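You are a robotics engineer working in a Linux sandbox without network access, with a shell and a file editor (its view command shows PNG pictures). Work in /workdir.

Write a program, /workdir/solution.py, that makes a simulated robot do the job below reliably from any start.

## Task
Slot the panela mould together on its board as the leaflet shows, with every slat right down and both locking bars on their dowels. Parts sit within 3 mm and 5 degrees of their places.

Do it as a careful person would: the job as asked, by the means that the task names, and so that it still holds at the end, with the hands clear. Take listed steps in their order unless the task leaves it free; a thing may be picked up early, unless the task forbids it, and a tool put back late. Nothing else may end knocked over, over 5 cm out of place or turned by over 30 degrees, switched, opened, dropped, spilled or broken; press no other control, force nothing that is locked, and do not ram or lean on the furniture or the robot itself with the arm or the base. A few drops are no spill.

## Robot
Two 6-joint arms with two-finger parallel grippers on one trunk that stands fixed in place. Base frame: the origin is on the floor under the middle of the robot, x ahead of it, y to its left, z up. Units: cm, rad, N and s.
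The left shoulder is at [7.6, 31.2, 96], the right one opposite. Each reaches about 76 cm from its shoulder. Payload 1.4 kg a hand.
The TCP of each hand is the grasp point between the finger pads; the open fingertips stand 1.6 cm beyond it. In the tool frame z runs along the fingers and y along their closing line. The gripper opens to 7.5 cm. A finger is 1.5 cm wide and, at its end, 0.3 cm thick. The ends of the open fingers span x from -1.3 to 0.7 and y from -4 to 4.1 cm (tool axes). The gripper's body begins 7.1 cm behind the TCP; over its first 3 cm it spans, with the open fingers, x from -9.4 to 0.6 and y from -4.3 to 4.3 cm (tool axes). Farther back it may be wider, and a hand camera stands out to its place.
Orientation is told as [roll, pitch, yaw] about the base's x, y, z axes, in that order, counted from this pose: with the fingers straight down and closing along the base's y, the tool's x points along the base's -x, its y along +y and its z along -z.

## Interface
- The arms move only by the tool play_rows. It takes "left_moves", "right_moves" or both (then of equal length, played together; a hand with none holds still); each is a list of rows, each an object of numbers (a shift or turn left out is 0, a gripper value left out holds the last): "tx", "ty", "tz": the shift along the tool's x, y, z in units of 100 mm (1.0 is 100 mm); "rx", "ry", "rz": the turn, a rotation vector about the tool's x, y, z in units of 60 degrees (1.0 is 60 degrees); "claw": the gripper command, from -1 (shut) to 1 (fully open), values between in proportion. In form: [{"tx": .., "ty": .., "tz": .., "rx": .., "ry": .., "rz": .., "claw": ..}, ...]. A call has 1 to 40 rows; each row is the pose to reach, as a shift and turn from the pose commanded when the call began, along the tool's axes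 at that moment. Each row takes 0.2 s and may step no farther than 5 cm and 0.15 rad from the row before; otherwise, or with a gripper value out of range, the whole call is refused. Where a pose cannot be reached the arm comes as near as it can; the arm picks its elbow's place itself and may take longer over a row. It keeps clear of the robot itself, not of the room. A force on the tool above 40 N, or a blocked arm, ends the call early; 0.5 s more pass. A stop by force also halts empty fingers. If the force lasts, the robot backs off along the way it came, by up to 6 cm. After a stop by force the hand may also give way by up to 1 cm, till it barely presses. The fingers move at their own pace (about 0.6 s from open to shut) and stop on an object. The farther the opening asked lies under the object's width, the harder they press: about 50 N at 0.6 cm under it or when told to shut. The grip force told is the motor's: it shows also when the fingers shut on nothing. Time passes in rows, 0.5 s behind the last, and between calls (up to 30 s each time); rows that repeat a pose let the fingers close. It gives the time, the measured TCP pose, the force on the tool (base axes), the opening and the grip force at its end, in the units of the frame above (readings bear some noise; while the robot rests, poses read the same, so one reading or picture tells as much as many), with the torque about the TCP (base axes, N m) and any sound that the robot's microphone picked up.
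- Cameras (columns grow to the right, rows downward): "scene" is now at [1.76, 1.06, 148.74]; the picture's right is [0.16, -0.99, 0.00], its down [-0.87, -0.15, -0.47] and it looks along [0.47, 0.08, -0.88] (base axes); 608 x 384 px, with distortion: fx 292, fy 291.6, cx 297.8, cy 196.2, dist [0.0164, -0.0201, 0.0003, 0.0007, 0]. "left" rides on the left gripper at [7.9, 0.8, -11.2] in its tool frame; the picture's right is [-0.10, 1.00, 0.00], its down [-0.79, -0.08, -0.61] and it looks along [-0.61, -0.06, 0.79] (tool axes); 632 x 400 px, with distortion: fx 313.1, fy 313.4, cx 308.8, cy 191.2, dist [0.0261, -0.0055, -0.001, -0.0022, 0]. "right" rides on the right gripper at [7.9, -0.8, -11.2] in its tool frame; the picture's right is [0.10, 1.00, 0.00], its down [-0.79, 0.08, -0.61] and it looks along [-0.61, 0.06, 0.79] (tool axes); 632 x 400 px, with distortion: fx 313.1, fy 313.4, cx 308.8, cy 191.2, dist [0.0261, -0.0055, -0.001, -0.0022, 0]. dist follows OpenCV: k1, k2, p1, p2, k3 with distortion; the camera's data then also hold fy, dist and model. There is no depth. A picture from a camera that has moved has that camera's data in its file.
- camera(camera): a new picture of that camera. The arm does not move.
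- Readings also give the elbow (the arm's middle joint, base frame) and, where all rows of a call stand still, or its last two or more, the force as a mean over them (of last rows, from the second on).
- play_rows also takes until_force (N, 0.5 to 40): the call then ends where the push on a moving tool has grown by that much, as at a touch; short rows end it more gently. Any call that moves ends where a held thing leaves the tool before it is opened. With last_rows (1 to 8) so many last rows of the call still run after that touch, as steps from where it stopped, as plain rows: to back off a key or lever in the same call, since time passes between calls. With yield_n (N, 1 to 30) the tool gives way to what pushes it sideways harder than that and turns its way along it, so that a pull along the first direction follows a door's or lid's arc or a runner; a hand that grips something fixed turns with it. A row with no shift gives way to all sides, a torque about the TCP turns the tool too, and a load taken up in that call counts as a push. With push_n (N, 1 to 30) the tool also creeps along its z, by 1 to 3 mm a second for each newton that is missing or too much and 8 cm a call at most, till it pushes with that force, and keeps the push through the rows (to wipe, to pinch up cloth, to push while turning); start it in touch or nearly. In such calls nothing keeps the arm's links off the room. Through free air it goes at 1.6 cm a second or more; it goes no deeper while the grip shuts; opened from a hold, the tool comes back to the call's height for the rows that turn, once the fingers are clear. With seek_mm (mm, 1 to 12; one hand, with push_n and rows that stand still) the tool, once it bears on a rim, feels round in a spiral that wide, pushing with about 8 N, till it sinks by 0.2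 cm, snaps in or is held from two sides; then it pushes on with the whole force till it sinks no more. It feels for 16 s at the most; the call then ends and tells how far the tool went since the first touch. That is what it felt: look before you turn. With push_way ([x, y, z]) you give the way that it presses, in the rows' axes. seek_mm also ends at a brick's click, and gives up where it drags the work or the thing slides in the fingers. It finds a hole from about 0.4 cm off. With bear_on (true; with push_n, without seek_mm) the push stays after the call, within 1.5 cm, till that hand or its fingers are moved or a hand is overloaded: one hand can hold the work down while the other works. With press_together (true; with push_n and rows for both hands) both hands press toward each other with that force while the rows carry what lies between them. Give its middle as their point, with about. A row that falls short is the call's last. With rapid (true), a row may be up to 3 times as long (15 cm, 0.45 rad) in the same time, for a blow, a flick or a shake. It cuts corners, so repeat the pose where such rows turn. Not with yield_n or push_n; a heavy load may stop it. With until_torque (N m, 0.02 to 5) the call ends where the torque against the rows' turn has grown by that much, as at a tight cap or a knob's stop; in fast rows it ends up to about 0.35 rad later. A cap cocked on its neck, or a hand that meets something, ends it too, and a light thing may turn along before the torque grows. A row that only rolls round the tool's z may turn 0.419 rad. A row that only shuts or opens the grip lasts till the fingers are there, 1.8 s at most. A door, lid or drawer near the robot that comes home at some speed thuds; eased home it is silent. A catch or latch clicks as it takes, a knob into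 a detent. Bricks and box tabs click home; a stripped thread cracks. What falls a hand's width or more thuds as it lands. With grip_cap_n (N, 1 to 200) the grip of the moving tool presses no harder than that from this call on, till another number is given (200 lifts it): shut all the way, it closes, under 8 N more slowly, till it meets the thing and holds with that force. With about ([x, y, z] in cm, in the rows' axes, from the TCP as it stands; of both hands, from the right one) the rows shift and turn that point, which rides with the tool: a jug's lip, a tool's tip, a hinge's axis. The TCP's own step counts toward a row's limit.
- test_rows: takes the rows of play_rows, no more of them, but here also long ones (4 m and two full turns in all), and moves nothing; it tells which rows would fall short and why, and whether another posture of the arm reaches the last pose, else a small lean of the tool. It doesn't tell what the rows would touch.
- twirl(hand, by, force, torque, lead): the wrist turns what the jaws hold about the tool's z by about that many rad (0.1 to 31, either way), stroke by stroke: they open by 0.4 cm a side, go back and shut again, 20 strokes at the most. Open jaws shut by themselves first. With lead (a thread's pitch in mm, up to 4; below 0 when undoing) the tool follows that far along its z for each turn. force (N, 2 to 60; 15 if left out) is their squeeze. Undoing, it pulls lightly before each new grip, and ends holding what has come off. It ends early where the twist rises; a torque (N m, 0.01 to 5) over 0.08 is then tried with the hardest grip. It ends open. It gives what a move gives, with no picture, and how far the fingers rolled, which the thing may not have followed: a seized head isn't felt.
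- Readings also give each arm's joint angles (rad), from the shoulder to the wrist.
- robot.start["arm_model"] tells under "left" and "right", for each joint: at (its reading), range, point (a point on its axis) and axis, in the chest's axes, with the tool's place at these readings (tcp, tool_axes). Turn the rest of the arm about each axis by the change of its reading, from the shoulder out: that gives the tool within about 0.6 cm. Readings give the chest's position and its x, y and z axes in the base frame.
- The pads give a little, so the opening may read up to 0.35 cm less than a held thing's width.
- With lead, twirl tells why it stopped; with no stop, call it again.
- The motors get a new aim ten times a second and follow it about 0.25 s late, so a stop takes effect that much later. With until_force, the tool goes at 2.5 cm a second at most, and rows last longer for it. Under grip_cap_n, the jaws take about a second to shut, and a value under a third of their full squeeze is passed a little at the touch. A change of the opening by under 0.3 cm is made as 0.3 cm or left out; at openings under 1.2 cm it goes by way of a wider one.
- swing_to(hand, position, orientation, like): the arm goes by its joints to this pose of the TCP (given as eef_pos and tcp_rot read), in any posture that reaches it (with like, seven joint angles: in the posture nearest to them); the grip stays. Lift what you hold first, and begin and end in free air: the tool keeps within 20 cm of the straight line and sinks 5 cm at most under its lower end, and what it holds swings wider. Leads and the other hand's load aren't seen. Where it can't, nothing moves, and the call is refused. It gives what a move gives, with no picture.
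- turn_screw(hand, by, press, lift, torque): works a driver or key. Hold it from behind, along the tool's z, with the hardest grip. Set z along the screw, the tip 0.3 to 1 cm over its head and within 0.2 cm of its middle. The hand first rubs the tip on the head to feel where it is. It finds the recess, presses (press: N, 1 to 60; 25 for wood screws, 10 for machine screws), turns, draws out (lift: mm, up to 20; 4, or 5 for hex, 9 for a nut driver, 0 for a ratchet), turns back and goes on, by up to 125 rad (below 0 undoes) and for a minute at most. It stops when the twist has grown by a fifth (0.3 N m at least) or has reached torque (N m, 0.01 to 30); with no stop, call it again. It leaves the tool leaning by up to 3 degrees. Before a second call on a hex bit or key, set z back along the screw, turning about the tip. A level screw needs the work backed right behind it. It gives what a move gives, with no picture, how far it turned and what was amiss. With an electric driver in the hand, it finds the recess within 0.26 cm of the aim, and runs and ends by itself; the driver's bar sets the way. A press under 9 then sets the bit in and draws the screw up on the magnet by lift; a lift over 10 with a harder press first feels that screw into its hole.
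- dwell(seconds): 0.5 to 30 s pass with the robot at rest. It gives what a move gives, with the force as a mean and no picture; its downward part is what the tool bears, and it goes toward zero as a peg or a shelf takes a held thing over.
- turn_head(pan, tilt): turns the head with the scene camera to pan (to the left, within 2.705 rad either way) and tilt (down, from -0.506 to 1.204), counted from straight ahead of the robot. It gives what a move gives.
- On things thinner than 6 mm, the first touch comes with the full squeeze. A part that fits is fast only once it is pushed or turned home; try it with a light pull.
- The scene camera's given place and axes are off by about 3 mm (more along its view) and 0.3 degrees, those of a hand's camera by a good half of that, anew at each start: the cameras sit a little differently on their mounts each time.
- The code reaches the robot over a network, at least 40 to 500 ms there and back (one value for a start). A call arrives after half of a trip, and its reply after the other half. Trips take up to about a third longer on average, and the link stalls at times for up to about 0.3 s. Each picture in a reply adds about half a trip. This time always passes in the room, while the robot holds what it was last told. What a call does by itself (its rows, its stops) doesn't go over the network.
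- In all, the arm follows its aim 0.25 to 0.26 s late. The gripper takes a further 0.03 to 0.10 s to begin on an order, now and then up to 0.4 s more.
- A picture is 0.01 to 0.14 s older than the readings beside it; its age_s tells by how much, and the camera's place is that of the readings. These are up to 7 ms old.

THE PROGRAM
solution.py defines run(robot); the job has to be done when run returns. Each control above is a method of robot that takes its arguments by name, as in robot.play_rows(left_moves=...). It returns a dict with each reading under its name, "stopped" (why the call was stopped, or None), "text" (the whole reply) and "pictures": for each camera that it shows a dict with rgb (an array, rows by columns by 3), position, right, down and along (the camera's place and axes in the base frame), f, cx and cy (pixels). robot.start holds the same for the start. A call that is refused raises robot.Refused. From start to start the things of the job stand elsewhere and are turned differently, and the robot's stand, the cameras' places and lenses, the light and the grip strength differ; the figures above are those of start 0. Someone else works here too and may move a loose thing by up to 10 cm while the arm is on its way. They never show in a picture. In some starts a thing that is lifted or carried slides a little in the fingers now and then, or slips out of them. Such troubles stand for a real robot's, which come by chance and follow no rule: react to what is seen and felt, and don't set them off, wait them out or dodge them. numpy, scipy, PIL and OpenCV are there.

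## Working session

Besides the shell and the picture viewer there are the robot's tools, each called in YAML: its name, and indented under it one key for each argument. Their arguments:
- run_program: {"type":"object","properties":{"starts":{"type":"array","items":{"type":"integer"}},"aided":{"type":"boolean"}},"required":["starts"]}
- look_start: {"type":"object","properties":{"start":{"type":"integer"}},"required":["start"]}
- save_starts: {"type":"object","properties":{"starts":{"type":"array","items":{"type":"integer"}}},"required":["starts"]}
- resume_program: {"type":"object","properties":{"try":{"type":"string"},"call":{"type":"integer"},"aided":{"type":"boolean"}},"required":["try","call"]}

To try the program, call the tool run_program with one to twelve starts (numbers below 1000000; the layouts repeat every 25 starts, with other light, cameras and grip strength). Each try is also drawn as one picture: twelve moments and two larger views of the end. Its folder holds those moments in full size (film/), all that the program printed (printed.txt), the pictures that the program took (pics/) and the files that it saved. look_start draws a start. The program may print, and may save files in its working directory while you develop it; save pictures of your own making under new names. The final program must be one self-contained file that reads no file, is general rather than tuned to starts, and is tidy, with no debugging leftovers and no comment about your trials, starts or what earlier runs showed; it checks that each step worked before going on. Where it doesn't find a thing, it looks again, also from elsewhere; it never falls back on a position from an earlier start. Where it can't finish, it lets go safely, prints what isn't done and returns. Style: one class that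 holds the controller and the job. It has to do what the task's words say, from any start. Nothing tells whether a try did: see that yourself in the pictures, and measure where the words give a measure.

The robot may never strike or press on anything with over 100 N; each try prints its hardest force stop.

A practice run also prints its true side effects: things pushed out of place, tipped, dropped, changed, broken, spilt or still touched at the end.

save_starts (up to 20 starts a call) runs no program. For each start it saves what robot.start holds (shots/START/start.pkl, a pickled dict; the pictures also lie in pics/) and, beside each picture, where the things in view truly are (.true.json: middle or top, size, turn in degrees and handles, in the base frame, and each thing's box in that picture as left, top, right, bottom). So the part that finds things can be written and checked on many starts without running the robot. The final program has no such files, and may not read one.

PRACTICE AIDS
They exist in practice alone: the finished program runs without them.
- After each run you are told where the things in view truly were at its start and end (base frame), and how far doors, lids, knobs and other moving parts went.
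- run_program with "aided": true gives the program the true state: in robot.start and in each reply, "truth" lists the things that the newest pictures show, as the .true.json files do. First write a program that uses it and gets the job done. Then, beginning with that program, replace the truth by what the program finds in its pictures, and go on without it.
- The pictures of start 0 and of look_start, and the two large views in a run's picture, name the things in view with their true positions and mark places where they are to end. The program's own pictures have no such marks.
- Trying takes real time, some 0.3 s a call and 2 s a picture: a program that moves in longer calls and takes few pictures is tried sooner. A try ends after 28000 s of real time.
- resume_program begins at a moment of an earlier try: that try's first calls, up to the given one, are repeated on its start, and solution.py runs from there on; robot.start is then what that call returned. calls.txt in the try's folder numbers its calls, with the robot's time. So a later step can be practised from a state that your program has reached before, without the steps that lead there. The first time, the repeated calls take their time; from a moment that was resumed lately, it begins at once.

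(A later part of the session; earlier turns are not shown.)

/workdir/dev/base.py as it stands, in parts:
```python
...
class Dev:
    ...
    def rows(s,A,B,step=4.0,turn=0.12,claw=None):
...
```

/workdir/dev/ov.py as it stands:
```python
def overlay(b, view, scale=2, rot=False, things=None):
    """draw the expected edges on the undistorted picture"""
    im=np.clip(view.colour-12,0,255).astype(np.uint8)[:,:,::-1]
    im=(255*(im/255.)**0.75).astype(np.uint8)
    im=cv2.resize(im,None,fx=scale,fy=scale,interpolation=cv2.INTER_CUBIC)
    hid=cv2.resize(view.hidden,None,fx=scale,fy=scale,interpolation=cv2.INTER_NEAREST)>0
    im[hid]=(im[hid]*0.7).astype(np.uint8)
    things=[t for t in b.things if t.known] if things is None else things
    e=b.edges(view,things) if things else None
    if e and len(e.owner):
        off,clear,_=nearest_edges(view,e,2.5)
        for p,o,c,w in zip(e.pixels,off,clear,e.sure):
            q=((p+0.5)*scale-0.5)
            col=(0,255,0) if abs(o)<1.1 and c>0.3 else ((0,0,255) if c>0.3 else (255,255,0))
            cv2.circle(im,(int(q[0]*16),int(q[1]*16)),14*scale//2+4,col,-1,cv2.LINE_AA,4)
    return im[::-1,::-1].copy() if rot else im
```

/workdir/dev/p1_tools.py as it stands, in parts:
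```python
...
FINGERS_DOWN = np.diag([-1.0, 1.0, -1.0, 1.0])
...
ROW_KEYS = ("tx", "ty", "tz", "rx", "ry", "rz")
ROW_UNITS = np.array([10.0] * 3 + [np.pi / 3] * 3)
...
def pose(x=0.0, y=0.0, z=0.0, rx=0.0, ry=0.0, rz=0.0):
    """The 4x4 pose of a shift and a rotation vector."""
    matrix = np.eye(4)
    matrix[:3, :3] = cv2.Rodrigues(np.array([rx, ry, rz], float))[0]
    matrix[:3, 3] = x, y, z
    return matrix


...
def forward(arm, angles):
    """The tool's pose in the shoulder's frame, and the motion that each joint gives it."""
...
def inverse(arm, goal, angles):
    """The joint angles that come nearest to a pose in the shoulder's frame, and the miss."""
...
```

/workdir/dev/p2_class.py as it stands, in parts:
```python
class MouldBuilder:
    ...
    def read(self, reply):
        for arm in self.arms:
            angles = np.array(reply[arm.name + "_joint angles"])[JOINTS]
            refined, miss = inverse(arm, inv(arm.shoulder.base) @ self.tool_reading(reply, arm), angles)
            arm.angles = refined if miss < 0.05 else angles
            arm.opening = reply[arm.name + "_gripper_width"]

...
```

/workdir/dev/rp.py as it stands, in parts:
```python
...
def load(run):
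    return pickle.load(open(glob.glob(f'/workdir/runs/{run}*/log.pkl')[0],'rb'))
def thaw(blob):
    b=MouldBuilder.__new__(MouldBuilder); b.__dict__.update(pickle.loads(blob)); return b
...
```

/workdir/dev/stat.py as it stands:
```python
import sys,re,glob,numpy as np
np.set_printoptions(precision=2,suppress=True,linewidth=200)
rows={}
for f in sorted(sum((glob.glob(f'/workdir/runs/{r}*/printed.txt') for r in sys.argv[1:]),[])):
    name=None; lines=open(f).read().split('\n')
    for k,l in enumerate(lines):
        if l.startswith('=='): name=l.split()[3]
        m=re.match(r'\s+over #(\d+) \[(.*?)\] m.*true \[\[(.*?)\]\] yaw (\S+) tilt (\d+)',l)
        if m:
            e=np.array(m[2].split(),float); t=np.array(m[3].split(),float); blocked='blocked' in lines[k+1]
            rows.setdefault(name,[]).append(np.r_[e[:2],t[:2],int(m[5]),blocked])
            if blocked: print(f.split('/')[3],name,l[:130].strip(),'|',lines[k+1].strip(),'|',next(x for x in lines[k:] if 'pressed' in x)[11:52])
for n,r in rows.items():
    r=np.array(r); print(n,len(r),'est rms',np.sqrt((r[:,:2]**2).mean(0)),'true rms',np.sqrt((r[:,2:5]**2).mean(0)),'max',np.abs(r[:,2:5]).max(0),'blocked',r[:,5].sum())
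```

run_program:
  starts: [8,9,10,11,12,13,14,15]
  aided: true

```text
start 8: the program ran to its end; ended at 652 s after 424 calls; force stops 0; side effects: none; picture: runs/009_start8/film.png
truly, at the start (base frame, cm): mould board middle [51.9, 2.1, 78.4], turned -92.0 degrees; long slat middle [58.1, 35.6, 77.3], turned 5.0 degrees; long slat middle [58.6, 31.2, 77.3], turned 5.0 degrees; long slat middle [59.0, 26.7, 77.3], turned 5.0 degrees; cross slat middle [53.9, -17.8, 77.3], turned 1.0 degrees; cross slat middle [54.0, -22.3, 77.3], turned 1.0 degrees; cross slat middle [54.0, -26.8, 77.3], turned 1.0 degrees; cross slat middle [54.1, -31.3, 77.3], turned 1.0 degrees; cross slat middle [54.1, -35.8, 77.3], turned 1.0 degrees; locking bar middle [57.3, 44.6, 76.8], turned 5.0 degrees; locking bar middle [57.7, 40.1, 76.8], turned 5.0 degrees; long slat rack middle [58.1, 35.6, 75.4], turned -85.0 degrees; cross slat rack middle [54.0, -26.8, 75.4], turned -89.0 degrees
truly, at the end (base frame, cm): mould board middle [51.9, 2.1, 78.4], turned -92.0 degrees; long slat middle [58.0, 1.9, 78.3], turned -92.0 degrees; long slat middle [51.8, 2.1, 78.3], turned -92.0 degrees; long slat middle [45.7, 2.3, 78.3], turned 88.0 degrees; cross slat middle [52.2, 12.9, 78.3], turned -2.0 degrees; cross slat middle [52.0, 7.5, 78.3], turned -2.0 degrees; cross slat middle [51.8, 2.1, 78.3], turned -2.0 degrees; cross slat middle [51.6, -3.3, 78.3], turned -2.0 degrees; cross slat middle [51.4, -8.7, 78.3], turned -2.0 degrees; locking bar middle [52.4, 15.2, 81.0], turned -2.0 degrees; locking bar middle [51.4, -11.0, 81.0], turned -2.0 degrees; long slat rack middle [58.1, 35.6, 75.4], turned -85.0 degrees; cross slat rack middle [54.0,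 -26.8, 75.4], turned -89.0 degrees
                                                                                                                                                                                                                                                                                                                                                                                                                                                                                                                                                                                                                                                                                                                                                                                                                                                                                                                                                                                                                                                                                                                                                                                                                                                                                                                                                                                                                                                                                                                                                                                                                                                                                                                                                                                                                                                                                                                                                                                                                                                                                                                                                                                                                                                                                                                                                                                                                                                            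                                                                       
real 1106 t 652 calls 424 pics 107 seated [3, 5, 2] #25mismatch

start 9: the program ran to its end; ended at 730 s after 482 calls; force stops 0; side effects: none; picture: runs/009_start9/film.png
truly, at the start (base frame, cm): mould board middle [53.0, 9.0, 78.4], turned -87.0 degrees; long slat middle [57.1, 40.5, 77.3], turned 1.0 degrees; long slat middle [57.2, 36.0, 77.3], turned 1.0 degrees; long slat middle [57.3, 31.5, 77.3], turned 1.0 degrees; cross slat middle [54.4, -12.6, 77.3], turned 0.0 degrees; cross slat middle [54.4, -17.1, 77.3], turned 0.0 degrees; cross slat middle [54.4, -21.6, 77.3], turned 0.0 degrees; cross slat middle [54.4, -26.1, 77.3], turned 0.0 degrees; cross slat middle [54.4, -30.6, 77.3], turned 0.0 degrees; locking bar middle [56.9, 49.5, 76.8], turned 1.0 degrees; locking bar middle [57.0, 45.0, 76.8], turned 1.0 degrees; long slat rack middle [57.1, 40.5, 75.4], turned -89.0 degrees; cross slat rack middle [54.4, -21.6, 75.4], turned -90.0 degrees
truly, at the end (base frame, cm): mould board middle [53.0, 9.0, 78.4], turned -87.0 degrees; long slat middle [59.1, 9.4, 78.3], turned -87.0 degrees; long slat middle [52.9, 9.1, 78.3], turned -87.0 degrees; long slat middle [46.8, 8.7, 78.3], turned -87.0 degrees; cross slat middle [52.4, 19.8, 78.3], turned 3.0 degrees; cross slat middle [52.7, 14.5, 78.3], turned 3.0 degrees; cross slat middle [53.0, 9.1, 78.3], turned 3.0 degrees; cross slat middle [53.2, 3.7, 78.3], turned 3.0 degrees; cross slat middle [53.5, -1.7, 78.3], turned 3.0 degrees; locking bar middle [52.3, 22.1, 81.0], turned 3.0 degrees; locking bar middle [53.7, -4.1, 81.0], turned 3.0 degrees; long slat rack middle [57.1, 40.5, 75.4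], turned -89.0 degrees; cross slat rack middle [54.4, -21.6, 75.4], turned -90.0 degrees
                                                                                                                                                                                                                                                                                                                                                                                                                                                                                                                                                                                                                                                                                                                                                                                                                                                                                                                                                                                                                                                                                                                                                                                                                                                                                                                                                                                                                                                                                                                                                                                                                                                                                                                                                                                                                                                                                                                                                                                                                                                                                                                                                                                                                                                                                                                                                                                                      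                                                                                                                                        
real 1242 t 730 calls 482 pics 125 seated [3, 5, 2]

start 10: the program ran to its end; ended at 799 s after 521 calls; force stops 0; side effects: none; picture: runs/009_start10/film.png
truly, at the start (base frame, cm): mould board middle [56.1, 9.0, 78.4], turned -90.0 degrees; long slat middle [55.8, 42.2, 77.3], turned 14.0 degrees; long slat middle [56.9, 37.8, 77.3], turned 14.0 degrees; long slat middle [57.9, 33.4, 77.3], turned 14.0 degrees; cross slat middle [55.1, -14.6, 77.3], turned -3.0 degrees; cross slat middle [54.9, -19.1, 77.3], turned -3.0 degrees; cross slat middle [54.6, -23.6, 77.3], turned -3.0 degrees; cross slat middle [54.3, -28.1, 77.3], turned -3.0 degrees; cross slat middle [54.1, -32.6, 77.3], turned -3.0 degrees; locking bar middle [53.6, 50.9, 76.8], turned 14.0 degrees; locking bar middle [54.7, 46.5, 76.8], turned 14.0 degrees; long slat rack middle [55.8, 42.2, 75.4], turned -76.0 degrees; cross slat rack middle [54.6, -23.6, 75.4], turned -93.0 degrees
truly, at the end (base frame, cm): mould board middle [56.1, 9.0, 78.4], turned -90.0 degrees; long slat middle [62.3, 9.0, 78.3], turned -90.0 degrees; long slat middle [56.1, 9.0, 78.3], turned -90.0 degrees; long slat middle [49.9, 9.0, 78.3], turned 90.0 degrees; cross slat middle [56.0, 19.8, 78.3], turned 0.0 degrees; cross slat middle [56.1, 14.4, 78.3], turned 0.0 degrees; cross slat middle [56.1, 9.0, 78.3], turned 0.0 degrees; cross slat middle [56.1, 3.6, 78.3], turned 1.0 degrees; cross slat middle [56.1, -1.8, 78.3], turned 1.0 degrees; locking bar middle [56.1, 22.0, 81.0], turned 1.0 degrees; locking bar middle [56.2, -4.2, 81.0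], turned 1.0 degrees; long slat rack middle [55.8, 42.2, 75.4], turned -76.0 degrees; cross slat rack middle [54.6, -23.6, 75.4], turned -93.0 degrees
                                                                                                                                                                                                                                                                                                                                                                                                                                                                                                                                                                                                                                                                                                                                                                                                                                                                                                                                                                                                                                                                                                                                                                                                                                                                                                                                                                                                                                                                                                                                                                                                                                                                                                                                                                                                                                                                                                                                                                                                                                                                                                                                                                                                                                                                                                                                        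                                                                                                                                                                                                      
real 1369 t 799 calls 521 pics 129 seated [3, 5, 2]

start 11: the program ran to its end; ended at 2463 s after 2237 calls; force stops 0; side effects: none; picture: runs/009_start11/film.png
truly, at the start (base frame, cm): mould board middle [58.9, 7.1, 78.4], turned -86.0 degrees; long slat middle [52.7, 41.9, 77.3], turned -5.0 degrees; long slat middle [52.4, 37.4, 77.3], turned -5.0 degrees; long slat middle [52.0, 32.9, 77.3], turned -5.0 degrees; cross slat middle [49.0, -15.0, 77.3], turned 6.0 degrees; cross slat middle [49.5, -19.5, 77.3], turned 6.0 degrees; cross slat middle [50.0, -23.9, 77.3], turned 6.0 degrees; cross slat middle [50.5, -28.4, 77.3], turned 6.0 degrees; cross slat middle [51.0, -32.9, 77.3], turned 6.0 degrees; locking bar middle [53.4, 50.8, 76.8], turned -5.0 degrees; locking bar middle [53.1, 46.3, 76.8], turned -5.0 degrees; long slat rack middle [52.7, 41.9, 75.4], turned -95.0 degrees; cross slat rack middle [50.0, -23.9, 75.4], turned -84.0 degrees
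truly, at the end (base frame, cm): mould board middle [59.3, 6.7, 78.4], turned -87.0 degrees; long slat middle [65.5, 7.0, 78.3], turned -86.0 degrees; long slat middle [59.4, 6.6, 78.3], turned -87.0 degrees; long slat middle [53.2, 6.2, 78.3], turned -87.0 degrees; cross slat middle [69.6, 13.0, 79.0], turned 8.0 degrees; cross slat middle [58.7, 17.4, 78.3], turned 3.0 degrees; cross slat middle [52.4, 32.1, 77.8], turned -179.0 degrees; cross slat middle [50.5, -28.4, 77.3], turned 6.0 degrees; cross slat middle [51.0, -32.9, 77.3], turned 6.0 degrees; locking bar middle [53.4, 50.8, 76.8], turned -5.0 degrees; locking bar middle [53.1, 46.3, 76.8], turned -5.0 degrees; long slat rack middle [52.7, 41.9, 75.4], turned -95.0 degrees; cross slat rack middle [50.0, -23.9, 75.4], turned -84.0 degrees
                                                                                                                                                                                                                                                                                                                                                                                                                                                                                                                                                                                                                                                                                                                                                                                                                                                                                                                                                                                                                                                                                                                                                                                                                                                                                                                                                                                                                                                                                                                                                                                                                                                  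                                                                                                                                                                                                                                                                                                                                                                                    
real 4844 t 2463 calls 2237 pics 422 seated [3, 1, 0] #197:a cross slat slipped out of the fingers; #221:a cross slat is not to be seen; #576:a cross slat does not go into its place; #817:a cross slat does not go into its place; #1105:a cross slat does not go into its place; #1346:a cross slat does not go into its place; #1613:a cross slat does not go into its place; #1635moved mould board 0.4; #1854:a cross slat does not go into its place; #2116:a cross slat does not go into its place; #2227mismatch; #2227:a board is not where it was

start 12: the program ran to its end; ended at 893 s after 565 calls; force stops 0; side effects: none; picture: runs/009_start12/film.png
truly, at the start (base frame, cm): mould board middle [55.2, 7.7, 78.4], turned -87.0 degrees; long slat middle [52.9, 37.2, 77.3], turned 1.0 degrees; long slat middle [52.9, 32.7, 77.3], turned 1.0 degrees; long slat middle [53.0, 28.2, 77.3], turned 1.0 degrees; cross slat middle [54.8, -16.0, 77.3], turned -2.0 degrees; cross slat middle [54.6, -20.5, 77.3], turned -2.0 degrees; cross slat middle [54.5, -25.0, 77.3], turned -2.0 degrees; cross slat middle [54.3, -29.5, 77.3], turned -2.0 degrees; cross slat middle [54.2, -33.9, 77.3], turned -2.0 degrees; locking bar middle [52.8, 46.2, 76.8], turned 1.0 degrees; locking bar middle [52.8, 41.7, 76.8], turned 1.0 degrees; long slat rack middle [52.9, 37.2, 75.4], turned -89.0 degrees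; cross slat rack middle [54.5, -25.0, 75.4], turned -92.0 degrees
truly, at the end (base frame, cm): mould board middle [55.2, 7.7, 78.4], turned -87.0 degrees; long slat middle [61.4, 8.0, 78.3], turned -88.0 degrees; long slat middle [55.2, 7.7, 78.3], turned -88.0 degrees; long slat middle [49.0, 7.4, 78.3], turned -88.0 degrees; cross slat middle [54.7, 18.5, 78.3], turned 3.0 degrees; cross slat middle [55.0, 13.1, 78.3], turned 3.0 degrees; cross slat middle [55.2, 7.7, 78.3], turned 3.0 degrees; cross slat middle [55.4, 2.3, 78.3], turned 3.0 degrees; cross slat middle [55.6, -3.1, 78.3], turned 3.0 degrees; locking bar middle [54.7, 20.7, 81.0], turned 3.0 degrees; locking bar middle [55.8, -5.4, 81.0], turned 3.0 degrees; long slat rack middle [52.9, 37.2, 75.4], turned -89.0 degrees; cross slat rack middle [54.5, -25.0, 75.4], turned -92.0 degrees
                                                                                                                                                                                                                                                                                                                                                                                                                                                                                                                                                                                                                                                                                                                                                                                                                                                                                                                                                                                                                                                                                                                                                                                                                                                                                                                                                                                                                                                                                                                                                                                        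                                                                                                                                                                                                                                                                                                                                                                                                                                                                                                                                                                                                                                                                                                                                                                                                                                                        
real 1479 t 892 calls 565 pics 143 seated [3, 5, 2] #268:the fingers missed a cross slat; #272absent; #295:a cross slat slipped out of the fingers

start 13: the program ran to its end; ended at 707 s after 511 calls; force stops 0; side effects: none; picture: runs/009_start13/film.png
truly, at the start (base frame, cm): mould board middle [55.8, 7.6, 78.4], turned -90.0 degrees; long slat middle [52.5, 37.1, 77.3], turned -3.0 degrees; long slat middle [52.3, 32.6, 77.3], turned -3.0 degrees; long slat middle [52.1, 28.1, 77.3], turned -3.0 degrees; cross slat middle [58.0, -16.1, 77.3], turned -20.0 degrees; cross slat middle [56.4, -20.3, 77.3], turned -20.0 degrees; cross slat middle [54.9, -24.5, 77.3], turned -20.0 degrees; cross slat middle [53.3, -28.7, 77.3], turned -20.0 degrees; cross slat middle [51.8, -33.0, 77.3], turned -20.0 degrees; locking bar middle [52.9, 46.1, 76.8], turned -3.0 degrees; locking bar middle [52.7, 41.6, 76.8], turned -3.0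 degrees; long slat rack middle [52.5, 37.1, 75.4], turned -93.0 degrees; cross slat rack middle [54.9, -24.5, 75.4], turned -110.0 degrees
truly, at the end (base frame, cm): mould board middle [55.8, 7.6, 78.4], turned -90.0 degrees; long slat middle [61.9, 7.7, 78.3], turned -90.0 degrees; long slat middle [55.8, 7.6, 78.3], turned -90.0 degrees; long slat middle [49.5, 7.6, 78.3], turned -90.0 degrees; cross slat middle [55.7, 18.4, 78.3], turned 0.0 degrees; cross slat middle [55.7, 13.1, 78.3], turned 0.0 degrees; cross slat middle [55.7, 7.6, 78.3], turned 0.0 degrees; cross slat middle [55.7, 2.2, 78.3], turned 0.0 degrees; cross slat middle [55.7, -3.1, 78.3], turned 0.0 degrees; locking bar middle [55.8, 20.7, 81.0], turned 0.0 degrees; locking bar middle [55.8, -5.5, 81.0], turned 0.0 degrees; long slat rack middle [52.5, 37.1, 75.4], turned -93.0 degrees; cross slat rack middle [54.9, -24.5, 75.4], turned -110.0 degrees
                                                                                                                                                                                                                                                                                                                                                                                                                                                                                                                                                                                                                                                                                                                                                                                                                                                                                                                                                                                                                                                                                                                                                                                                                                                                                                                                                                                                                                                                                                              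                                                                                                                                                                                                                                                                                                                                                                                                                                                                                                                                                                                                                                                                                                                                                                                                                                                                                                                                                                                                                                
real 1205 t 707 calls 511 pics 131 seated [3, 5, 2]

start 14: the program ran to its end; ended at 774 s after 533 calls; force stops 0; side effects: none; picture: runs/009_start14/film.png
truly, at the start (base frame, cm): mould board middle [56.1, 8.3, 78.4], turned -85.0 degrees; long slat middle [57.5, 41.9, 77.3], turned -4.0 degrees; long slat middle [57.2, 37.4, 77.3], turned -4.0 degrees; long slat middle [56.8, 32.9, 77.3], turned -4.0 degrees; cross slat middle [52.1, -14.4, 77.3], turned 13.0 degrees; cross slat middle [53.1, -18.8, 77.3], turned 13.0 degrees; cross slat middle [54.1, -23.2, 77.3], turned 13.0 degrees; cross slat middle [55.1, -27.6, 77.3], turned 13.0 degrees; cross slat middle [56.1, -32.0, 77.3], turned 13.0 degrees; locking bar middle [58.1, 50.9, 76.8], turned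 -4.0 degrees; locking bar middle [57.8, 46.4, 76.8], turned -4.0 degrees; cross slat rack middle [54.1, -23.2, 75.4], turned -77.0 degrees; long slat rack middle [57.5, 41.9, 75.4], turned -94.0 degrees
truly, at the end (base frame, cm): mould board middle [56.1, 8.3, 78.4], turned -85.0 degrees; long slat middle [62.2, 9.0, 78.3], turned -85.0 degrees; long slat middle [56.0, 8.4, 78.3], turned -85.0 degrees; long slat middle [49.8, 7.7, 78.3], turned -85.0 degrees; cross slat middle [55.0, 19.1, 78.3], turned 5.0 degrees; cross slat middle [55.5, 13.7, 78.3], turned 5.0 degrees; cross slat middle [56.0, 8.4, 78.3], turned 6.0 degrees; cross slat middle [56.6, 3.0, 78.3], turned 6.0 degrees; cross slat middle [57.0, -2.4, 78.3], turned 6.0 degrees; locking bar middle [54.8, 21.4, 81.0], turned 6.0 degrees; locking bar middle [57.3, -4.7, 81.0], turned 5.0 degrees; long slat rack middle [57.5, 41.9, 75.4], turned -94.0 degrees; cross slat rack middle [54.1, -23.2, 75.4], turned -77.0 degrees
                                                                                                                                                                                                                                                                                                                                                                                                                                                                                                                                                                                                                                                                                                                                                                                                                                                                                                                                                                                                                                                                                                                                                                                                                                                                                                                                                                                                                                               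                                                                                                                                                                                                                                                                                                                                                                                                                                                                                                                                                                                                                                                                                                                                                                                                                                                                                                                                                                                                                                                                      
real 1389 t 774 calls 533 pics 127 seated [3, 5, 2] #35mismatch; #507mismatch

start 15: the program ran to its end; ended at 658 s after 442 calls; force stops 0; side effects: none; picture: runs/009_start15/film.png
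truly, at the start (base frame, cm): mould board middle [52.9, 8.3, 78.4], turned -86.0 degrees; long slat middle [52.1, 40.0, 77.3], turned 2.0 degrees; long slat middle [52.2, 35.5, 77.3], turned 2.0 degrees; long slat middle [52.4, 31.0, 77.3], turned 2.0 degrees; cross slat middle [48.1, -14.0, 77.3], turned 9.0 degrees; cross slat middle [48.7, -18.5, 77.3], turned 9.0 degrees; cross slat middle [49.4, -22.9, 77.3], turned 9.0 degrees; cross slat middle [50.1, -27.4, 77.3], turned 9.0 degrees; cross slat middle [50.8, -31.8, 77.3], turned 9.0 degrees; locking bar middle [51.8, 49.0, 76.8], turned 2.0 degrees; locking bar middle [51.9, 44.5, 76.8], turned 2.0 degrees; long slat rack middle [52.1, 40.0, 75.4], turned -88.0 degrees; cross slat rack middle [49.4, -22.9, 75.4], turned -81.0 degrees
truly, at the end (base frame, cm): mould board middle [52.9, 8.3, 78.4], turned -86.0 degrees; long slat middle [59.0, 8.8, 78.3], turned -86.0 degrees; long slat middle [52.8, 8.4, 78.3], turned -86.0 degrees; long slat middle [46.7, 8.0, 78.3], turned -86.0 degrees; cross slat middle [52.1, 19.1, 78.3], turned 4.0 degrees; cross slat middle [52.5, 13.8, 78.3], turned 4.0 degrees; cross slat middle [52.9, 8.4, 78.3], turned 4.0 degrees; cross slat middle [53.2, 3.0, 78.3], turned 4.0 degrees; cross slat middle [53.5, -2.4, 78.3], turned 4.0 degrees; locking bar middle [52.0, 21.4, 81.0], turned 4.0 degrees; locking bar middle [53.8, -4.8, 81.0], turned 4.0 degrees; long slat rack middle [52.1, 40.0, 75.4], turned -88.0 degrees; cross slat rack middle [49.4, -22.9, 75.4], turned -81.0 degrees
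                                                                                                                                                                                                                                                                                                                                                                                                                                                                                                                                                                                                                                                                                                                                                                                                                                                                                                                                                                                                                                                                                                                                                                                                                                                                                                                                                                                                                                                                                                                                                                                                                                                                                                                                                                                                                                                                                                                                                                                                                                                                                                                                                                                                                                                                                                                                                                                                                                                                                                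                                              
real 1134 t 658 calls 442 pics 119 seated [3, 5, 2]
```

```bash
cd /workdir/runs; cat 009_start11/printed.txt | sed -n '/== #1[2-9][0-9] /,/#340 /p' | grep -v 'sight<look' | cut -c1-190 | head -48
```

```text
== #139 t=178 cross slat by right to board [ 5.4  0.  90. ] grip [ -3.76   0.     1.97   0.   -35.     0.  ] cost 4.47 
   grip #152 cross slat 0.9 [-0.11 -0.07  0.03]
   over #169 [-0.04 -0.02  2.43 -0.56  0.33  0.27] m0.82/82 true [[-0.18 -0.    2.4 ]] yaw 90.0 tilt 1
   blocked #174 cross slat [1.64 1.64]
   pressed #178 [-0.01  0.    0.04 -0.56 -0.35  0.2 ] m0.82/79 true [[-0.07  0.09  0.  ]] yaw 90.0 tilt 0
   released #183 [-0.03 -0.03  0.01 -0.26  0.07  0.23] m0.82/64 true [[-0.07  0.09  0.  ]] yaw 90.0 tilt 0
== #183 t=246 cross slat by left to board [-10.8   0.   90. ] grip [ -3.76   0.     1.97   0.   -35.     0.  ] cost 1.10 
   grip #195 cross slat 0.9 [-0.01 -0.03 -0.12]
   #197 STOPPED stopped in row 9 (left hand): the held thing left the tool; the commanded pose is now the measured one
Setback: a cross slat slipped out of the fingers
   sync #197 left False [ 0. -3.  4. -1.  0.  0.]
  [47] #201 t=285 h survey<build lr0.82/36 cr0.83/30 bb0.87/45 ls0.86/36 ls0.85/39 ls0.81/38 cs0.88/24 cs0.92/26 cs0.89/27 cs0.87/26 lb0.79/12 lb0.83/13 cpu0.3
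  [48] #203 t=290 l recover<round_up cr0.71/35 bb0.81/89 ls0.69/78 ls0.71/76 ls0.80/79 cs0.88/47 cs0.54/7 cs0.55/8 cs0.67/12 cpu0.7
   hunt #205 cross slat [ 0.65 98.84] [75.59 21.79 77.26] [-123.5   -14.06 -118.76] ([57.5, 11.0, 80.8], -3.0, 90)
  [49] #205 t=295 l recover<round_up lr0.70/49 bb0.76/124 ls0.70/89 ls0.77/112 ls0.76/74 lb0.87/16 lb0.79/14 cpu4.1
  [50] #208 t=307 h survey<recover lr0.79/36 cr0.82/30 bb0.87/45 ls0.86/34 ls0.86/39 ls0.80/38 cs0.87/24 cs0.92/26 cs0.90/27 cs0.88/26 lb0.79/12 lb0.83/13 cpu0.2
   hunt #209 cross slat [ 0.73 21.9 ] [34.09 20.85 74.77] [ 34.45 -15.31 -96.78] ([57.5, 11.0, 80.8], -3.0, 90)
  [51] #209 t=307 h recover<round_up lr0.77/36 cr0.83/30 bb0.84/45 ls0.87/34 ls0.85/39 ls0.81/38 cs0.90/24 cs0.92/26 cs0.90/27 cs0.88/26 lb0.80/12 lb0.83/13 cpu1.6
  [52] #211 t=312 l recover<round_up lr0.59/27 bb0.77/69 ls0.60/25 ls0.74/40 ls0.83/70 cpu0.3
   hunt #213 cross slat [ 0.59 73.94] [47.89 13.64 76.87] [ 34.94  13.   -77.85] ([57.5, 11.0, 80.8], -3.0, 90)
  [53] #213 t=316 l recover<round_up lr0.70/79 bb0.63/64 ls0.72/37 ls0.71/44 ls0.82/73 lb0.56/5 lb0.63/8 cpu3.7
  [54] #216 t=326 h survey<recover lr0.79/36 cr0.82/30 bb0.85/45 ls0.86/34 ls0.87/39 ls0.81/38 cs0.86/24 cs0.89/26 cs0.90/27 cs0.90/26 lb0.80/12 lb0.83/13 cpu0.2
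   hunt #217 cross slat [ 0.71 22.42] [32.92 11.78 77.45] [-33.23   9.03  85.78] ([57.5, 11.0, 80.8], -3.0, 90)
  [55] #217 t=326 h recover<round_up lr0.77/36 cr0.82/30 bb0.83/45 ls0.87/34 ls0.85/39 ls0.81/38 cs0.91/24 cs0.92/26 cs0.90/27 cs0.89/26 lb0.79/12 lb0.83/13 cpu1.8
  [56] #219 t=332 l recover<round_up cr0.68/19 bb0.73/126 ls0.70/39 ls0.71/54 ls0.88/78 cs0.78/25 cs0.59/7 cs0.56/5 cs0.60/5 cpu0.5
   hunt #221 cross slat [ 0.55 54.04] [34.22 18.45 74.46] [-8.48  4.88 88.76] ([57.5, 11.0, 80.8], -3.0, 90)
Setback: a cross slat is not to be seen
  [57] #221 t=337 l recover<round_up lr0.66/49 cr0.65/20 bb0.66/122 ls0.49/25 ls0.61/39 ls0.84/70 lb0.78/13 lb0.85/19 cpu4.0
  [58] #224 t=347 h survey<build lr0.80/36 cr0.82/30 bb0.86/45 ls0.89/34 ls0.87/39 ls0.80/38 cs0.91/24 cs0.92/26 cs0.90/27 cs0.89/26 lb0.77/12 lb0.83/13 cpu0.3
  [59] #226 t=352 l recover<round_up cr0.72/33 bb0.72/88 ls0.69/80 ls0.73/75 ls0.78/80 cs0.87/48 cs0.58/9 cs0.52/10 cs0.68/13 cpu0.7
   hunt #228 cross slat [ 0.69 50.35] [75.24 15.94 76.61] [  55.17   -8.61 -110.38] ([57.5, 11.0, 80.8], -3.0, 90)
== #228 t=358 cross slat by right to board [ 5.4  0.  90. ] grip [ -2.96   0.     1.97   0.   -35.     0.  ] cost 4.41 
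  [60] #228 t=358 l recover<round_up lr0.70/49 bb0.78/121 ls0.71/89 ls0.78/110 ls0.75/79 cs0.69/50 lb0.88/16 lb0.79/14 cpu18.2
   grip #244 cross slat 0.9 [-0.1   0.05  0.15]
   over #265 [ 0.    0.01  2.45 -0.14  0.3  -0.06] m0.78/84 true [[-0.07  0.09  2.5 ]] yaw 89.0 tilt 0
   blocked #269 cross slat [1.59 1.52]
   pressed #273 [ 0.13  0.04  0.05 -0.55 -0.67  0.05] m0.79/56 true [[0.03 0.09 0.1 ]] yaw 90.0 tilt 1
   released #278 [ 0.05  0.07 -0.01  0.57  0.01  0.12] m0.80/46 true [[-0.06  0.19  0.  ]] yaw 90.0 tilt 0
== #278 t=444 cross slat by left to board [-10.8   0.   90. ] grip [ -2.96   0.     1.97   0.   -35.     0.  ] cost 1.20 
   grip #289 cross slat 0.9 [ 0.06 -0.02 -0.04]
   over #312 [ 0.06  0.01  2.33  0.45 -0.64 -0.21] m0.79/85 true [[0.06 0.12 2.4 ]] yaw 89.0 tilt 1
   pressed #318 [-0.06  0.03 -0.02  0.57  0.13 -0.17] m0.76/62 true [[-0.04  0.03  0.  ]] yaw 89.0 tilt 0
   released #323 [-0.01 -0.01 -0.01 -0.41  0.03 -0.34] m0.72/60 true [[-0.04  0.03  0.  ]] yaw 89.0 tilt 0
== #323 t=509 cross slat by right to board [-5.4  0.  90. ] grip [ -4.09   0.     1.76   0.   -50.     0.  ] cost 3.69 
   grip #338 cross slat 0.9 [0.  0.1 0.2]
   over #399 [ 1.27  0.81  5.27  3.63 -4.24 -0.78] m0.65/70 true [[1.34 0.82 5.  ]] yaw 89.0 tilt 4
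   blocked #405 cross slat [4.74 5.66]
   pressed #408 [ 1.25  0.94  5.14  3.54 -1.   -0.06] m0.83/72 true [[1.34 0.82 5.  ]] yaw 88.0 tilt 4
```

```bash
cd /workdir/dev; python3 rp.py 009_start11 1.0 3 48n 49n 47n
```

```text
(no output)
```

View /workdir/pics/o.png

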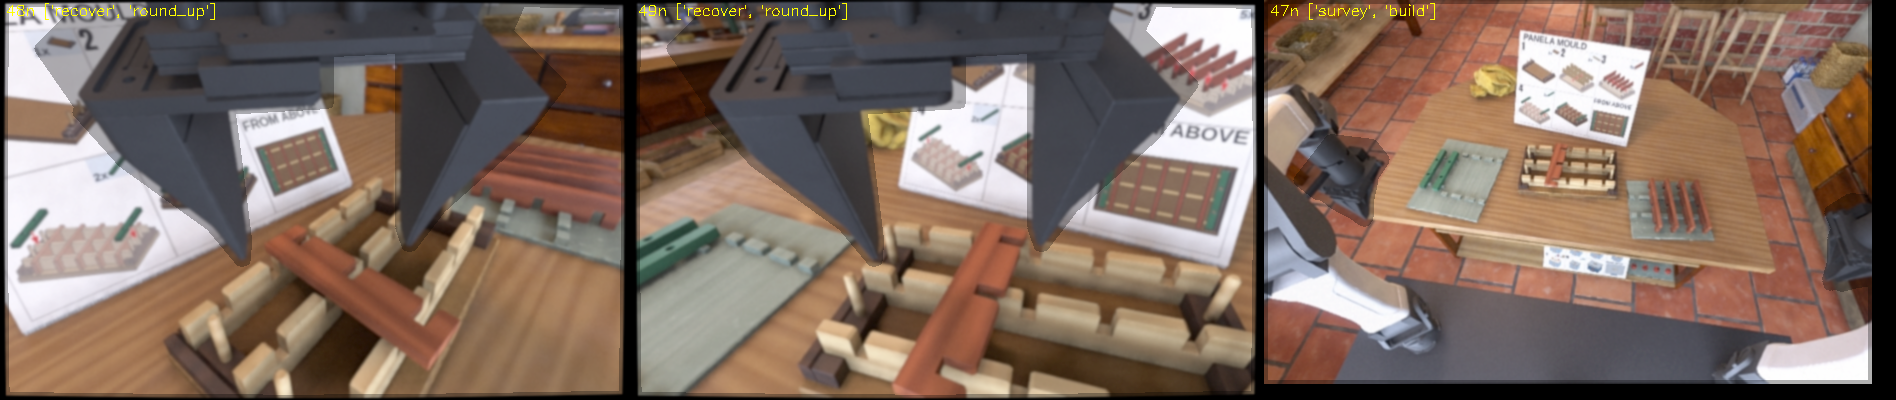

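```bash
cd /workdir/runs; grep -B5 -A8 'fingers missed' 009_start12/printed.txt | head -15 | cut -c1-170; grep -h -A2 'mismatch #' 009_start8/printed.txt 009_start14/printed.txt | cut -c1-150; grep -h hunt 009_start12/printed.txt; python3 ../dev/stat.py 009_start8 009_start9 009_start10 009_start12 009_start13 009_start14 009_start15 | tail -3
```

```text
== #255 t=403 cross slat by left to board [-5.4  0.  90. ] grip [ -3.38   0.     2.1    0.   -20.     0.  ] cost 0.49 
  [66] #255 t=403 l sight<look cr0.72/22 bb0.71/36 ls0.88/47 ls0.91/42 ls0.91/56 cs0.82/63 cs0.79/14 cs0.46/4 cpu1.7
  [67] #258 t=418 l sight<look lr0.61/10 cr0.76/42 bb0.55/100 ls0.88/79 ls0.91/123 ls0.95/94 cs0.85/24 cs0.68/22 cpu1.1
  [68] #260 t=421 l sight<look cr0.72/37 bb0.74/117 ls0.88/55 ls0.85/85 ls0.74/127 cs0.80/17 cs0.65/34 cpu1.1
   grip #266 cross slat 1.77 [-0.33  0.23 -2.56]
Setback: the fingers missed a cross slat
   absent #272 cross slat
  [69] #272 t=440 h survey<build lr0.83/32 cr0.84/37 bb0.82/46 ls0.90/30 ls0.93/35 ls0.90/33 cs0.69/13 cs0.85/23 cs0.91/24 cs0.89/21 lb0.82/13 lb0.76/9 cpu0.4
  [70] #274 t=446 l recover<round_up cr0.76/43 bb0.72/70 ls0.87/74 ls0.85/66 ls0.79/45 cs0.93/27 cs0.77/7 cs0.76/8 cpu0.5
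   hunt #276 cross slat [ 0.85 74.08] [55.58  2.95 78.29] [-0.26 -0.1   3.25] ([55.5, 2.4, 78.3], 3.0, 0)
== #276 t=451 cross slat by left to board [-5.4  0.  90. ] grip [ -2.71   0.     2.07   0.   -25.     0.  ] cost 0.49 
  [71] #276 t=451 l recover<round_up lr0.72/32 cr0.52/28 bb0.84/98 ls0.79/65 ls0.83/97 ls0.93/125 cs0.89/36 cs0.85/74 lb0.74/6 lb0.48/4 cpu2.1
  [72] #278 t=455 l sight<look lr0.55/5 cr0.71/38 bb0.62/90 ls0.90/83 ls0.91/113 ls0.83/31 cs0.87/26 cs0.68/17 cpu0.9
  [73] #280 t=458 l sight<look cr0.76/27 bb0.50/94 ls0.87/68 ls0.86/94 ls0.91/131 cs0.77/21 cs0.77/33 cpu1.3
--
   mismatch #25 board 0.43 right
  [6] #25 t=61 r sight<look lr0.60/16 bb0.94/75 ls0.95/121 ls0.86/18 cpu0.4
  [7] #27 t=64 l sight<look lr0.61/13 bb0.95/70 ls0.95/121 ls0.85/16 cpu0.1
--
   mismatch #35 board 0.39 right
  [6] #35 t=66 r sight<look lr0.69/16 bb0.91/62 ls0.95/115 ls0.81/10 ls0.88/16 cpu0.4
  [7] #41 t=71 l sight<look lr0.60/7 bb0.89/63 ls0.95/115 ls0.85/15 cpu0.2
--
   mismatch #507 board 0.39 right
  [118] #507 t=722 r sight<look lr0.74/66 bb0.81/11 ls0.92/62 ls0.91/56 ls0.95/41 cs0.66/8 cs0.85/29 cs0.89/28 cs0.87/23 cs0.60/9 lb0.66/4 lb0.86/40 c
  [119] #511 t=726 l sight<look lr0.68/64 bb0.80/9 ls0.94/58 ls0.93/58 ls0.96/53 cs0.65/7 cs0.91/29 cs0.92/32 cs0.88/20 cs0.69/7 lb0.86/40 cpu0.5
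   hunt #276 cross slat [ 0.85 74.08] [55.58  2.95 78.29] [-0.26 -0.1   3.25] ([55.5, 2.4, 78.3], 3.0, 0)
   hunt #303 cross slat [ 0.89 72.96] [55.55  2.86 78.3 ] [-0.57 -0.07  3.29] ([55.5, 2.2, 78.3], 3.0, 0)
long 21 est rms [0.03 0.05] true rms [0.06 0.12 0.49] max [0.12 0.21 1.  ] blocked 0.0
cross 44 est rms [0.05 0.05] true rms [0.12 0.09 0.52] max [0.23 0.18 1.  ] blocked 4.0
locking 14 est rms [0.05 0.04] true rms [0.18 0.05 0.46] max [0.39 0.1  1.  ] blocked 1.0
```

```bash
cd /workdir/dev; cat > /tmp/c.py <<'EOF'
exec(open('/workdir/dev/rp.py').read())
L=load(sys.argv[1])
for n,k,kw,r in L['calls']:
    if int(sys.argv[2])<=n<=int(sys.argv[3]) and k!='camera':
        a=sys.argv[4]; rows=kw.get(a+'_moves'); 
        print(n,k,len(rows or []),np.array([rows[-1][q] for q in ROW_KEYS[:3]])*10 if rows else '',r[a+'_eef_pos'],r[a+'_tcp_rot'],r[a+'_ft_force'],r[a+'_gripper_width'])
EOF
python3 /tmp/c.py 009_start12 256 267 left; python3 rp.py 009_start12 1.0 3 67 68 73
```

```text
256 play_rows 0  [53.66, 21.43, 95.77] [0.028, -0.574, -1.478] [-3.5, -0.7, -1.3] 7.45
257 play_rows 27 [-11.92  -3.59  16.72] [51.77, 2.09, 87.18] [-0.028, -0.344, 0.047] [3.4, -1.2, 0.1] 1.77
259 play_rows 5 [ 1.73 -0.19  4.  ] [51.76, 1.7, 83.19] [-0.047, -0.346, 0.049] [9.7, -6.5, -0.1] 1.77
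261 play_rows 1 [0.83 0.62 1.86] [51.82, 1.87, 82.62] [-0.037, -0.349, 0.04] [-5.5, 3.0, 1.2] 1.77
262 play_rows 1 [-0.82 -0.46 -0.52] [52.2, 1.62, 82.47] [-0.042, -0.356, 0.047] [-8.1, 5.9, -0.4] 1.77
263 play_rows 1 [ 0.25  0.32 -0.75] [51.72, 1.88, 82.23] [-0.03, -0.338, 0.042] [-4.0, 3.1, -1.3] 1.77
264 play_rows 1 [-0.66 -0.35 -0.39] [52.05, 1.87, 82.45] [-0.036, -0.348, 0.051] [2.2, -1.5, -1.5] 1.77
265 play_rows 1 [ 0.33 -0.   -0.4 ] [51.66, 1.67, 82.6] [-0.042, -0.335, 0.038] [3.9, -2.6, -1.7] 1.77
266 play_rows 1 [-0.92 -0.18 -0.45] [52.24, 1.59, 83.53] [-0.047, -0.36, 0.049] [-3.2, 3.0, -1.8] 1.77
267 play_rows 3 [0. 0. 0.] [52.24, 1.56, 83.56] [-0.047, -0.36, 0.047] [-0.6, -0.2, -1.3] 1.77
```

```bash
cd /workdir/dev; cat > fr.py <<'EOF'
exec(open('/workdir/dev/rp.py').read())
import os
def extract(run):
    L=load(run); b=thaw(L['end']); out=[]
    b.read(L['start']); aims={}
    for n,k,kw,r in L['calls']:
        if k=='camera': continue
        prev={a.name:a.angles.copy() for a in b.arms}; b.read(r)
        for ai,a in enumerate(b.arms):
            if k=='swing_to' and kw['hand']==a.name:
                T=pose(*kw['position'],*Rotation.from_euler('xyz',kw['orientation']).as_rotvec())@FINGERS_DOWN
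                aims[a.name]=inverse(a,inv(a.shoulder.base)@T,a.angles)[0]
            rows=kw.get(a.name+'_moves')
            if rows and a.name in aims:
                if r['stopped']: del aims[a.name]; continue
                T=forward(a,aims[a.name])[0]@pose(*np.array([rows[-1][q] for q in ROW_KEYS])*ROW_UNITS)
                new=inverse(a,T,a.angles)[0]
                out.append(np.r_[ai,n,len(rows),aims[a.name],new,prev[a.name],a.angles,r[a.name+'_finger_force']]); aims[a.name]=new
    return np.array(out)
runs=['008_start1','008_start2','008_start5','008_start7']+[f'009_start{i}' for i in (8,9,10,12,13,14,15)]
if not os.path.exists('/tmp/fr.pkl'): pickle.dump({r:extract(r) for r in runs},open('/tmp/fr.pkl','wb'))
D=pickle.load(open('/tmp/fr.pkl','rb'))
if sys.argv[0].endswith('fr.py'):
  np.set_printoptions(precision=0,suppress=True,linewidth=200)
  for r,d in D.items():
    for ai in (0,1):
        x=d[(d[:,0]==ai)&(d[:,2]==1)]; a0,a1,q0,q1=x[:,3:9],x[:,9:15],x[:,15:21],x[:,21:27]
        res=[]
        for s in (1,-1):
            m=(s*(q1-q0)>0.0015)&(s*(a1-a0)>0)
            res.append([np.median((a1-q1)[m[:,j],j])*1000 for j in range(6)]+[np.std((a1-q1)[m[:,j],j])*1000 for j in range(6)])
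        res=np.array(res)
        print(r[4:],'LR'[ai],len(x),'play',(res[0,:6]-res[1,:6])/2,'sag',res[:,:6].mean(0),'sd',res[:,6:].mean(0))
  d=D['009_start12']; x=d[(d[:,1]>=259)&(d[:,1]<=266)]
  for row in x: print(row[1],'daim',(row[9:15]-row[3:9])*1000,'dq',(row[21:27]-row[15:21])*1000,'lead',(row[9:15]-row[21:27])*1000)
EOF
python3 fr.py 2>&1 | grep -v Warn
```

```text
start1 L 101 play [ 3. 14. -0.  4.  5.  5.] sag [ 2.  3. -7. -2. -3.  2.] sd [4. 7. 9. 9. 4. 3.]
start1 R 125 play [ 0. 15.  0.  6.  5.  4.] sag [ 1. -1. -0. -1.  1. -0.] sd [3. 7. 7. 5. 5. 2.]
start2 L 153 play [-0. 13.  0.  7.  5.  6.] sag [ 2.  1. -2. -2. -0.  1.] sd [3. 6. 7. 6. 3. 3.]
start2 R 64 play [-2. 14.  2.  2.  7.  5.] sag [-0. -1.  2. -5.  2. -0.] sd [2. 7. 5. 2. 5. 3.]
start5 L 104 play [ 1. 13.  0.  3.  5.  5.] sag [-1.  1. -1. -3. -0.  0.] sd [2. 6. 6. 5. 3. 4.]
start5 R 110 play [-2. 13.  1.  5.  4.  4.] sag [ 3.  1.  2. -7.  1.  1.] sd [1. 6. 8. 8. 5. 2.]
start7 L 116 play [-3. 14. -1.  1.  6.  5.] sag [ 2. -0.  2. -7.  1.  1.] sd [1. 6. 7. 6. 5. 4.]
start7 R 107 play [-1. 13.  2.  3.  6.  5.] sag [-3. -0. -1. -5.  1.  1.] sd [3. 7. 5. 3. 4. 3.]
start8 L 90 play [ 1. 13. -3.  6.  5.  4.] sag [ 3.  0.  3. -4.  1.  2.] sd [3. 8. 7. 6. 5. 3.]
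start8 R 95 play [-3. 13.  2.  2.  5.  4.] sag [-3.  0.  2. -4.  1.  1.] sd [2. 7. 8. 6. 4. 3.]
start9 L 99 play [-1. 14.  1.  7.  6.  6.] sag [  2. -11.  29. -28.   1.  -2.] sd [ 3.  8. 16. 12.  6.  3.]
start9 R 107 play [ 2. 12.  1.  1.  5.  5.] sag [ 1.  0. -6. -5.  1.  1.] sd [2. 7. 9. 6. 5. 3.]
start10 L 120 play [ 0. 13.  2.  3.  5.  6.] sag [ 3. -0.  1. -2.  0.  1.] sd [2. 7. 6. 6. 4. 2.]
start10 R 112 play [ 0. 14. -2.  2.  5.  5.] sag [ 1. -1.  5. -6.  1. -1.] sd [ 2.  8. 11.  8.  4.  3.]
start12 L 146 play [ 2. 14.  2.  5.  5.  5.] sag [-1. -0.  1. -2.  0.  1.] sd [3. 8. 5. 4. 4. 3.]
start12 R 97 play [ 1. 13. -2.  3.  9.  6.] sag [-1. -1. -5.  0. -5.  2.] sd [2. 6. 8. 8. 7. 4.]
start13 L 114 play [ 3. 13. -1.  1.  5.  4.] sag [  2.   1.   2. -10.   1.   0.] sd [0. 7. 9. 9. 3. 3.]
start13 R 106 play [-2. 14.  2.  3.  6.  5.] sag [ 0. -0. -4. -2.  1. -1.] sd [3. 7. 6. 7. 4. 2.]
start14 L 128 play [ 0. 14.  2.  6.  5.  5.] sag [ 2.  2. -1. -0.  1. -0.] sd [3. 7. 8. 7. 3. 4.]
start14 R 116 play [ 1. 16.  1.  4.  5.  4.] sag [ 3. -2.  2. -6.  2.  2.] sd [ 3.  7. 10.  6.  5.  2.]
start15 L 105 play [ 1. 11.  4.  6.  5.  4.] sag [ 3.  2. -5.  0.  0.  1.] sd [3. 7. 7. 6. 4. 3.]
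start15 R 84 play [-2. 13.  0.  2.  6.  4.] sag [ 1. -2. -3. -5.  1.  0.] sd [2. 6. 6. 7. 3. 3.]
259.0 daim [  -0.   -5.  182. -181.  -23.   -0.] dq [   2.   -6.  171. -177.  -14.    2.] lead [  2. -18.  21. -17.  -5.   1.]
261.0 daim [ -0.  41.  -0.  -8.  18. -11.] dq [ -0.   5.  14. -17.   7.  -9.] lead [ 2. 18.  7. -8.  6. -2.]
262.0 daim [  0.  -0. -27.  -0.   0.  12.] dq [  0.  18. -27.   2.   2.   5.] lead [  2.  -0.   8. -10.   5.   5.]
263.0 daim [  0. -14.   0.  33.   0.   0.] dq [ 0. -1.  8. 14. -1. -0.] lead [  1. -13.  -1.   9.   6.   5.]
264.0 daim [  0. -10.   0. -19.   0.  -0.] dq [-3. -0. -7. -4.  2.  4.] lead [  4. -23.   6.  -6.   3.   1.]
265.0 daim [  0.  -6.   0.  18. -18. -12.] dq [  3.  -5.   2.   9. -15.  -8.] lead [  1. -25.   4.   3.   1.  -3.]
266.0 daim [  0.  -0. -25.  -0.  19.  13.] dq [ -1.  -6. -22.   6.  12.   5.] lead [  2. -19.   2.  -3.   7.   5.]
```

```bash
cd /workdir/dev; cat > /tmp/f2.py <<'EOF'
exec(open('/workdir/dev/fr.py').read())
L=load('009_start12'); prev=None; ch=[]
for n,k,kw,r in L['calls']:
    if k=='camera' and prev and 'left_eef_pos' in r: ch.append(max(norm(np.array(r[s+'_eef_pos'])-prev[s+'_eef_pos']) for s in('left','right')))
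    if 'left_eef_pos' in r: prev=r
print('creep before picture',len(ch),np.percentile(ch,(50,90,100)) if ch else [list(r) for n,k,kw,r in L['calls'] if k=='camera'][0])
x=np.vstack([d[d[:,2]==1] for r,d in D.items() if r!='009_start9']); a0,a1,q0,q1=x[:,3:9]*1e3,x[:,9:15]*1e3,x[:,15:21]*1e3,x[:,21:27]*1e3
im=np.full((400,1800,3),255,np.uint8)
for j in range(6):
    cv2.line(im,(j*300+150,0),(j*300+150,400),(200,200,200)); cv2.line(im,(j*300,200),(j*300+300,200),(200,200,200)); cv2.line(im,(j*300,350),(j*300+300,50),(200,200,200))
    for e,d,c in zip((a1-q0)[:,j],(q1-q0)[:,j],np.abs(a1-a0)[:,j]>0.3):
        if abs(e)<50: cv2.circle(im,(int(j*300+150+3*e),int(200-3*d)),1,(0,0,200) if c else (200,100,0),-1)
cv2.imwrite('/workdir/pics/o.png',im)
np.set_printoptions(precision=2,suppress=True,linewidth=200)
X=np.c_[a1-a0,a0-q0,np.ones(len(x))]
for j in range(6):
    c=np.linalg.lstsq(X,(q1-q0)[:,j],rcond=None)[0]; print(j,c[:6],c[6:],'res',np.std(X@c-(q1-q0)[:,j]).round(1))
EOF
python3 /tmp/f2.py 2>&1 | grep -v Warn
```

```text
creep before picture 0 ['stopped', 'text', 'taken', 'truth']
0 [ 0.62  0.    0.   -0.   -0.03  0.  ] [ 0.13  0.    0.01  0.    0.01  0.01 -0.06] res 1.0
1 [ 0.13  0.26  0.01 -0.13  0.01  0.02] [-0.1   0.28  0.06  0.05  0.02  0.04  2.38] res 4.1
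2 [-0.2   0.06  0.54  0.1  -0.02  0.02] [ 0.14  0.02  0.39  0.02 -0.06  0.    0.93] res 4.8
3 [ 0.07 -0.09 -0.04  0.53  0.03 -0.03] [-0.02 -0.06 -0.16  0.33  0.04 -0.02  0.17] res 5.2
4 [ 0.31 -0.   -0.   -0.    0.39  0.01] [ 0.06  0.01 -0.01  0.01  0.18  0.03 -0.06] res 2.2
5 [ 0.08 -0.    0.   -0.01  0.    0.48] [-0.01  0.01  0.01  0.01  0.04  0.28 -0.15] res 2.1
```

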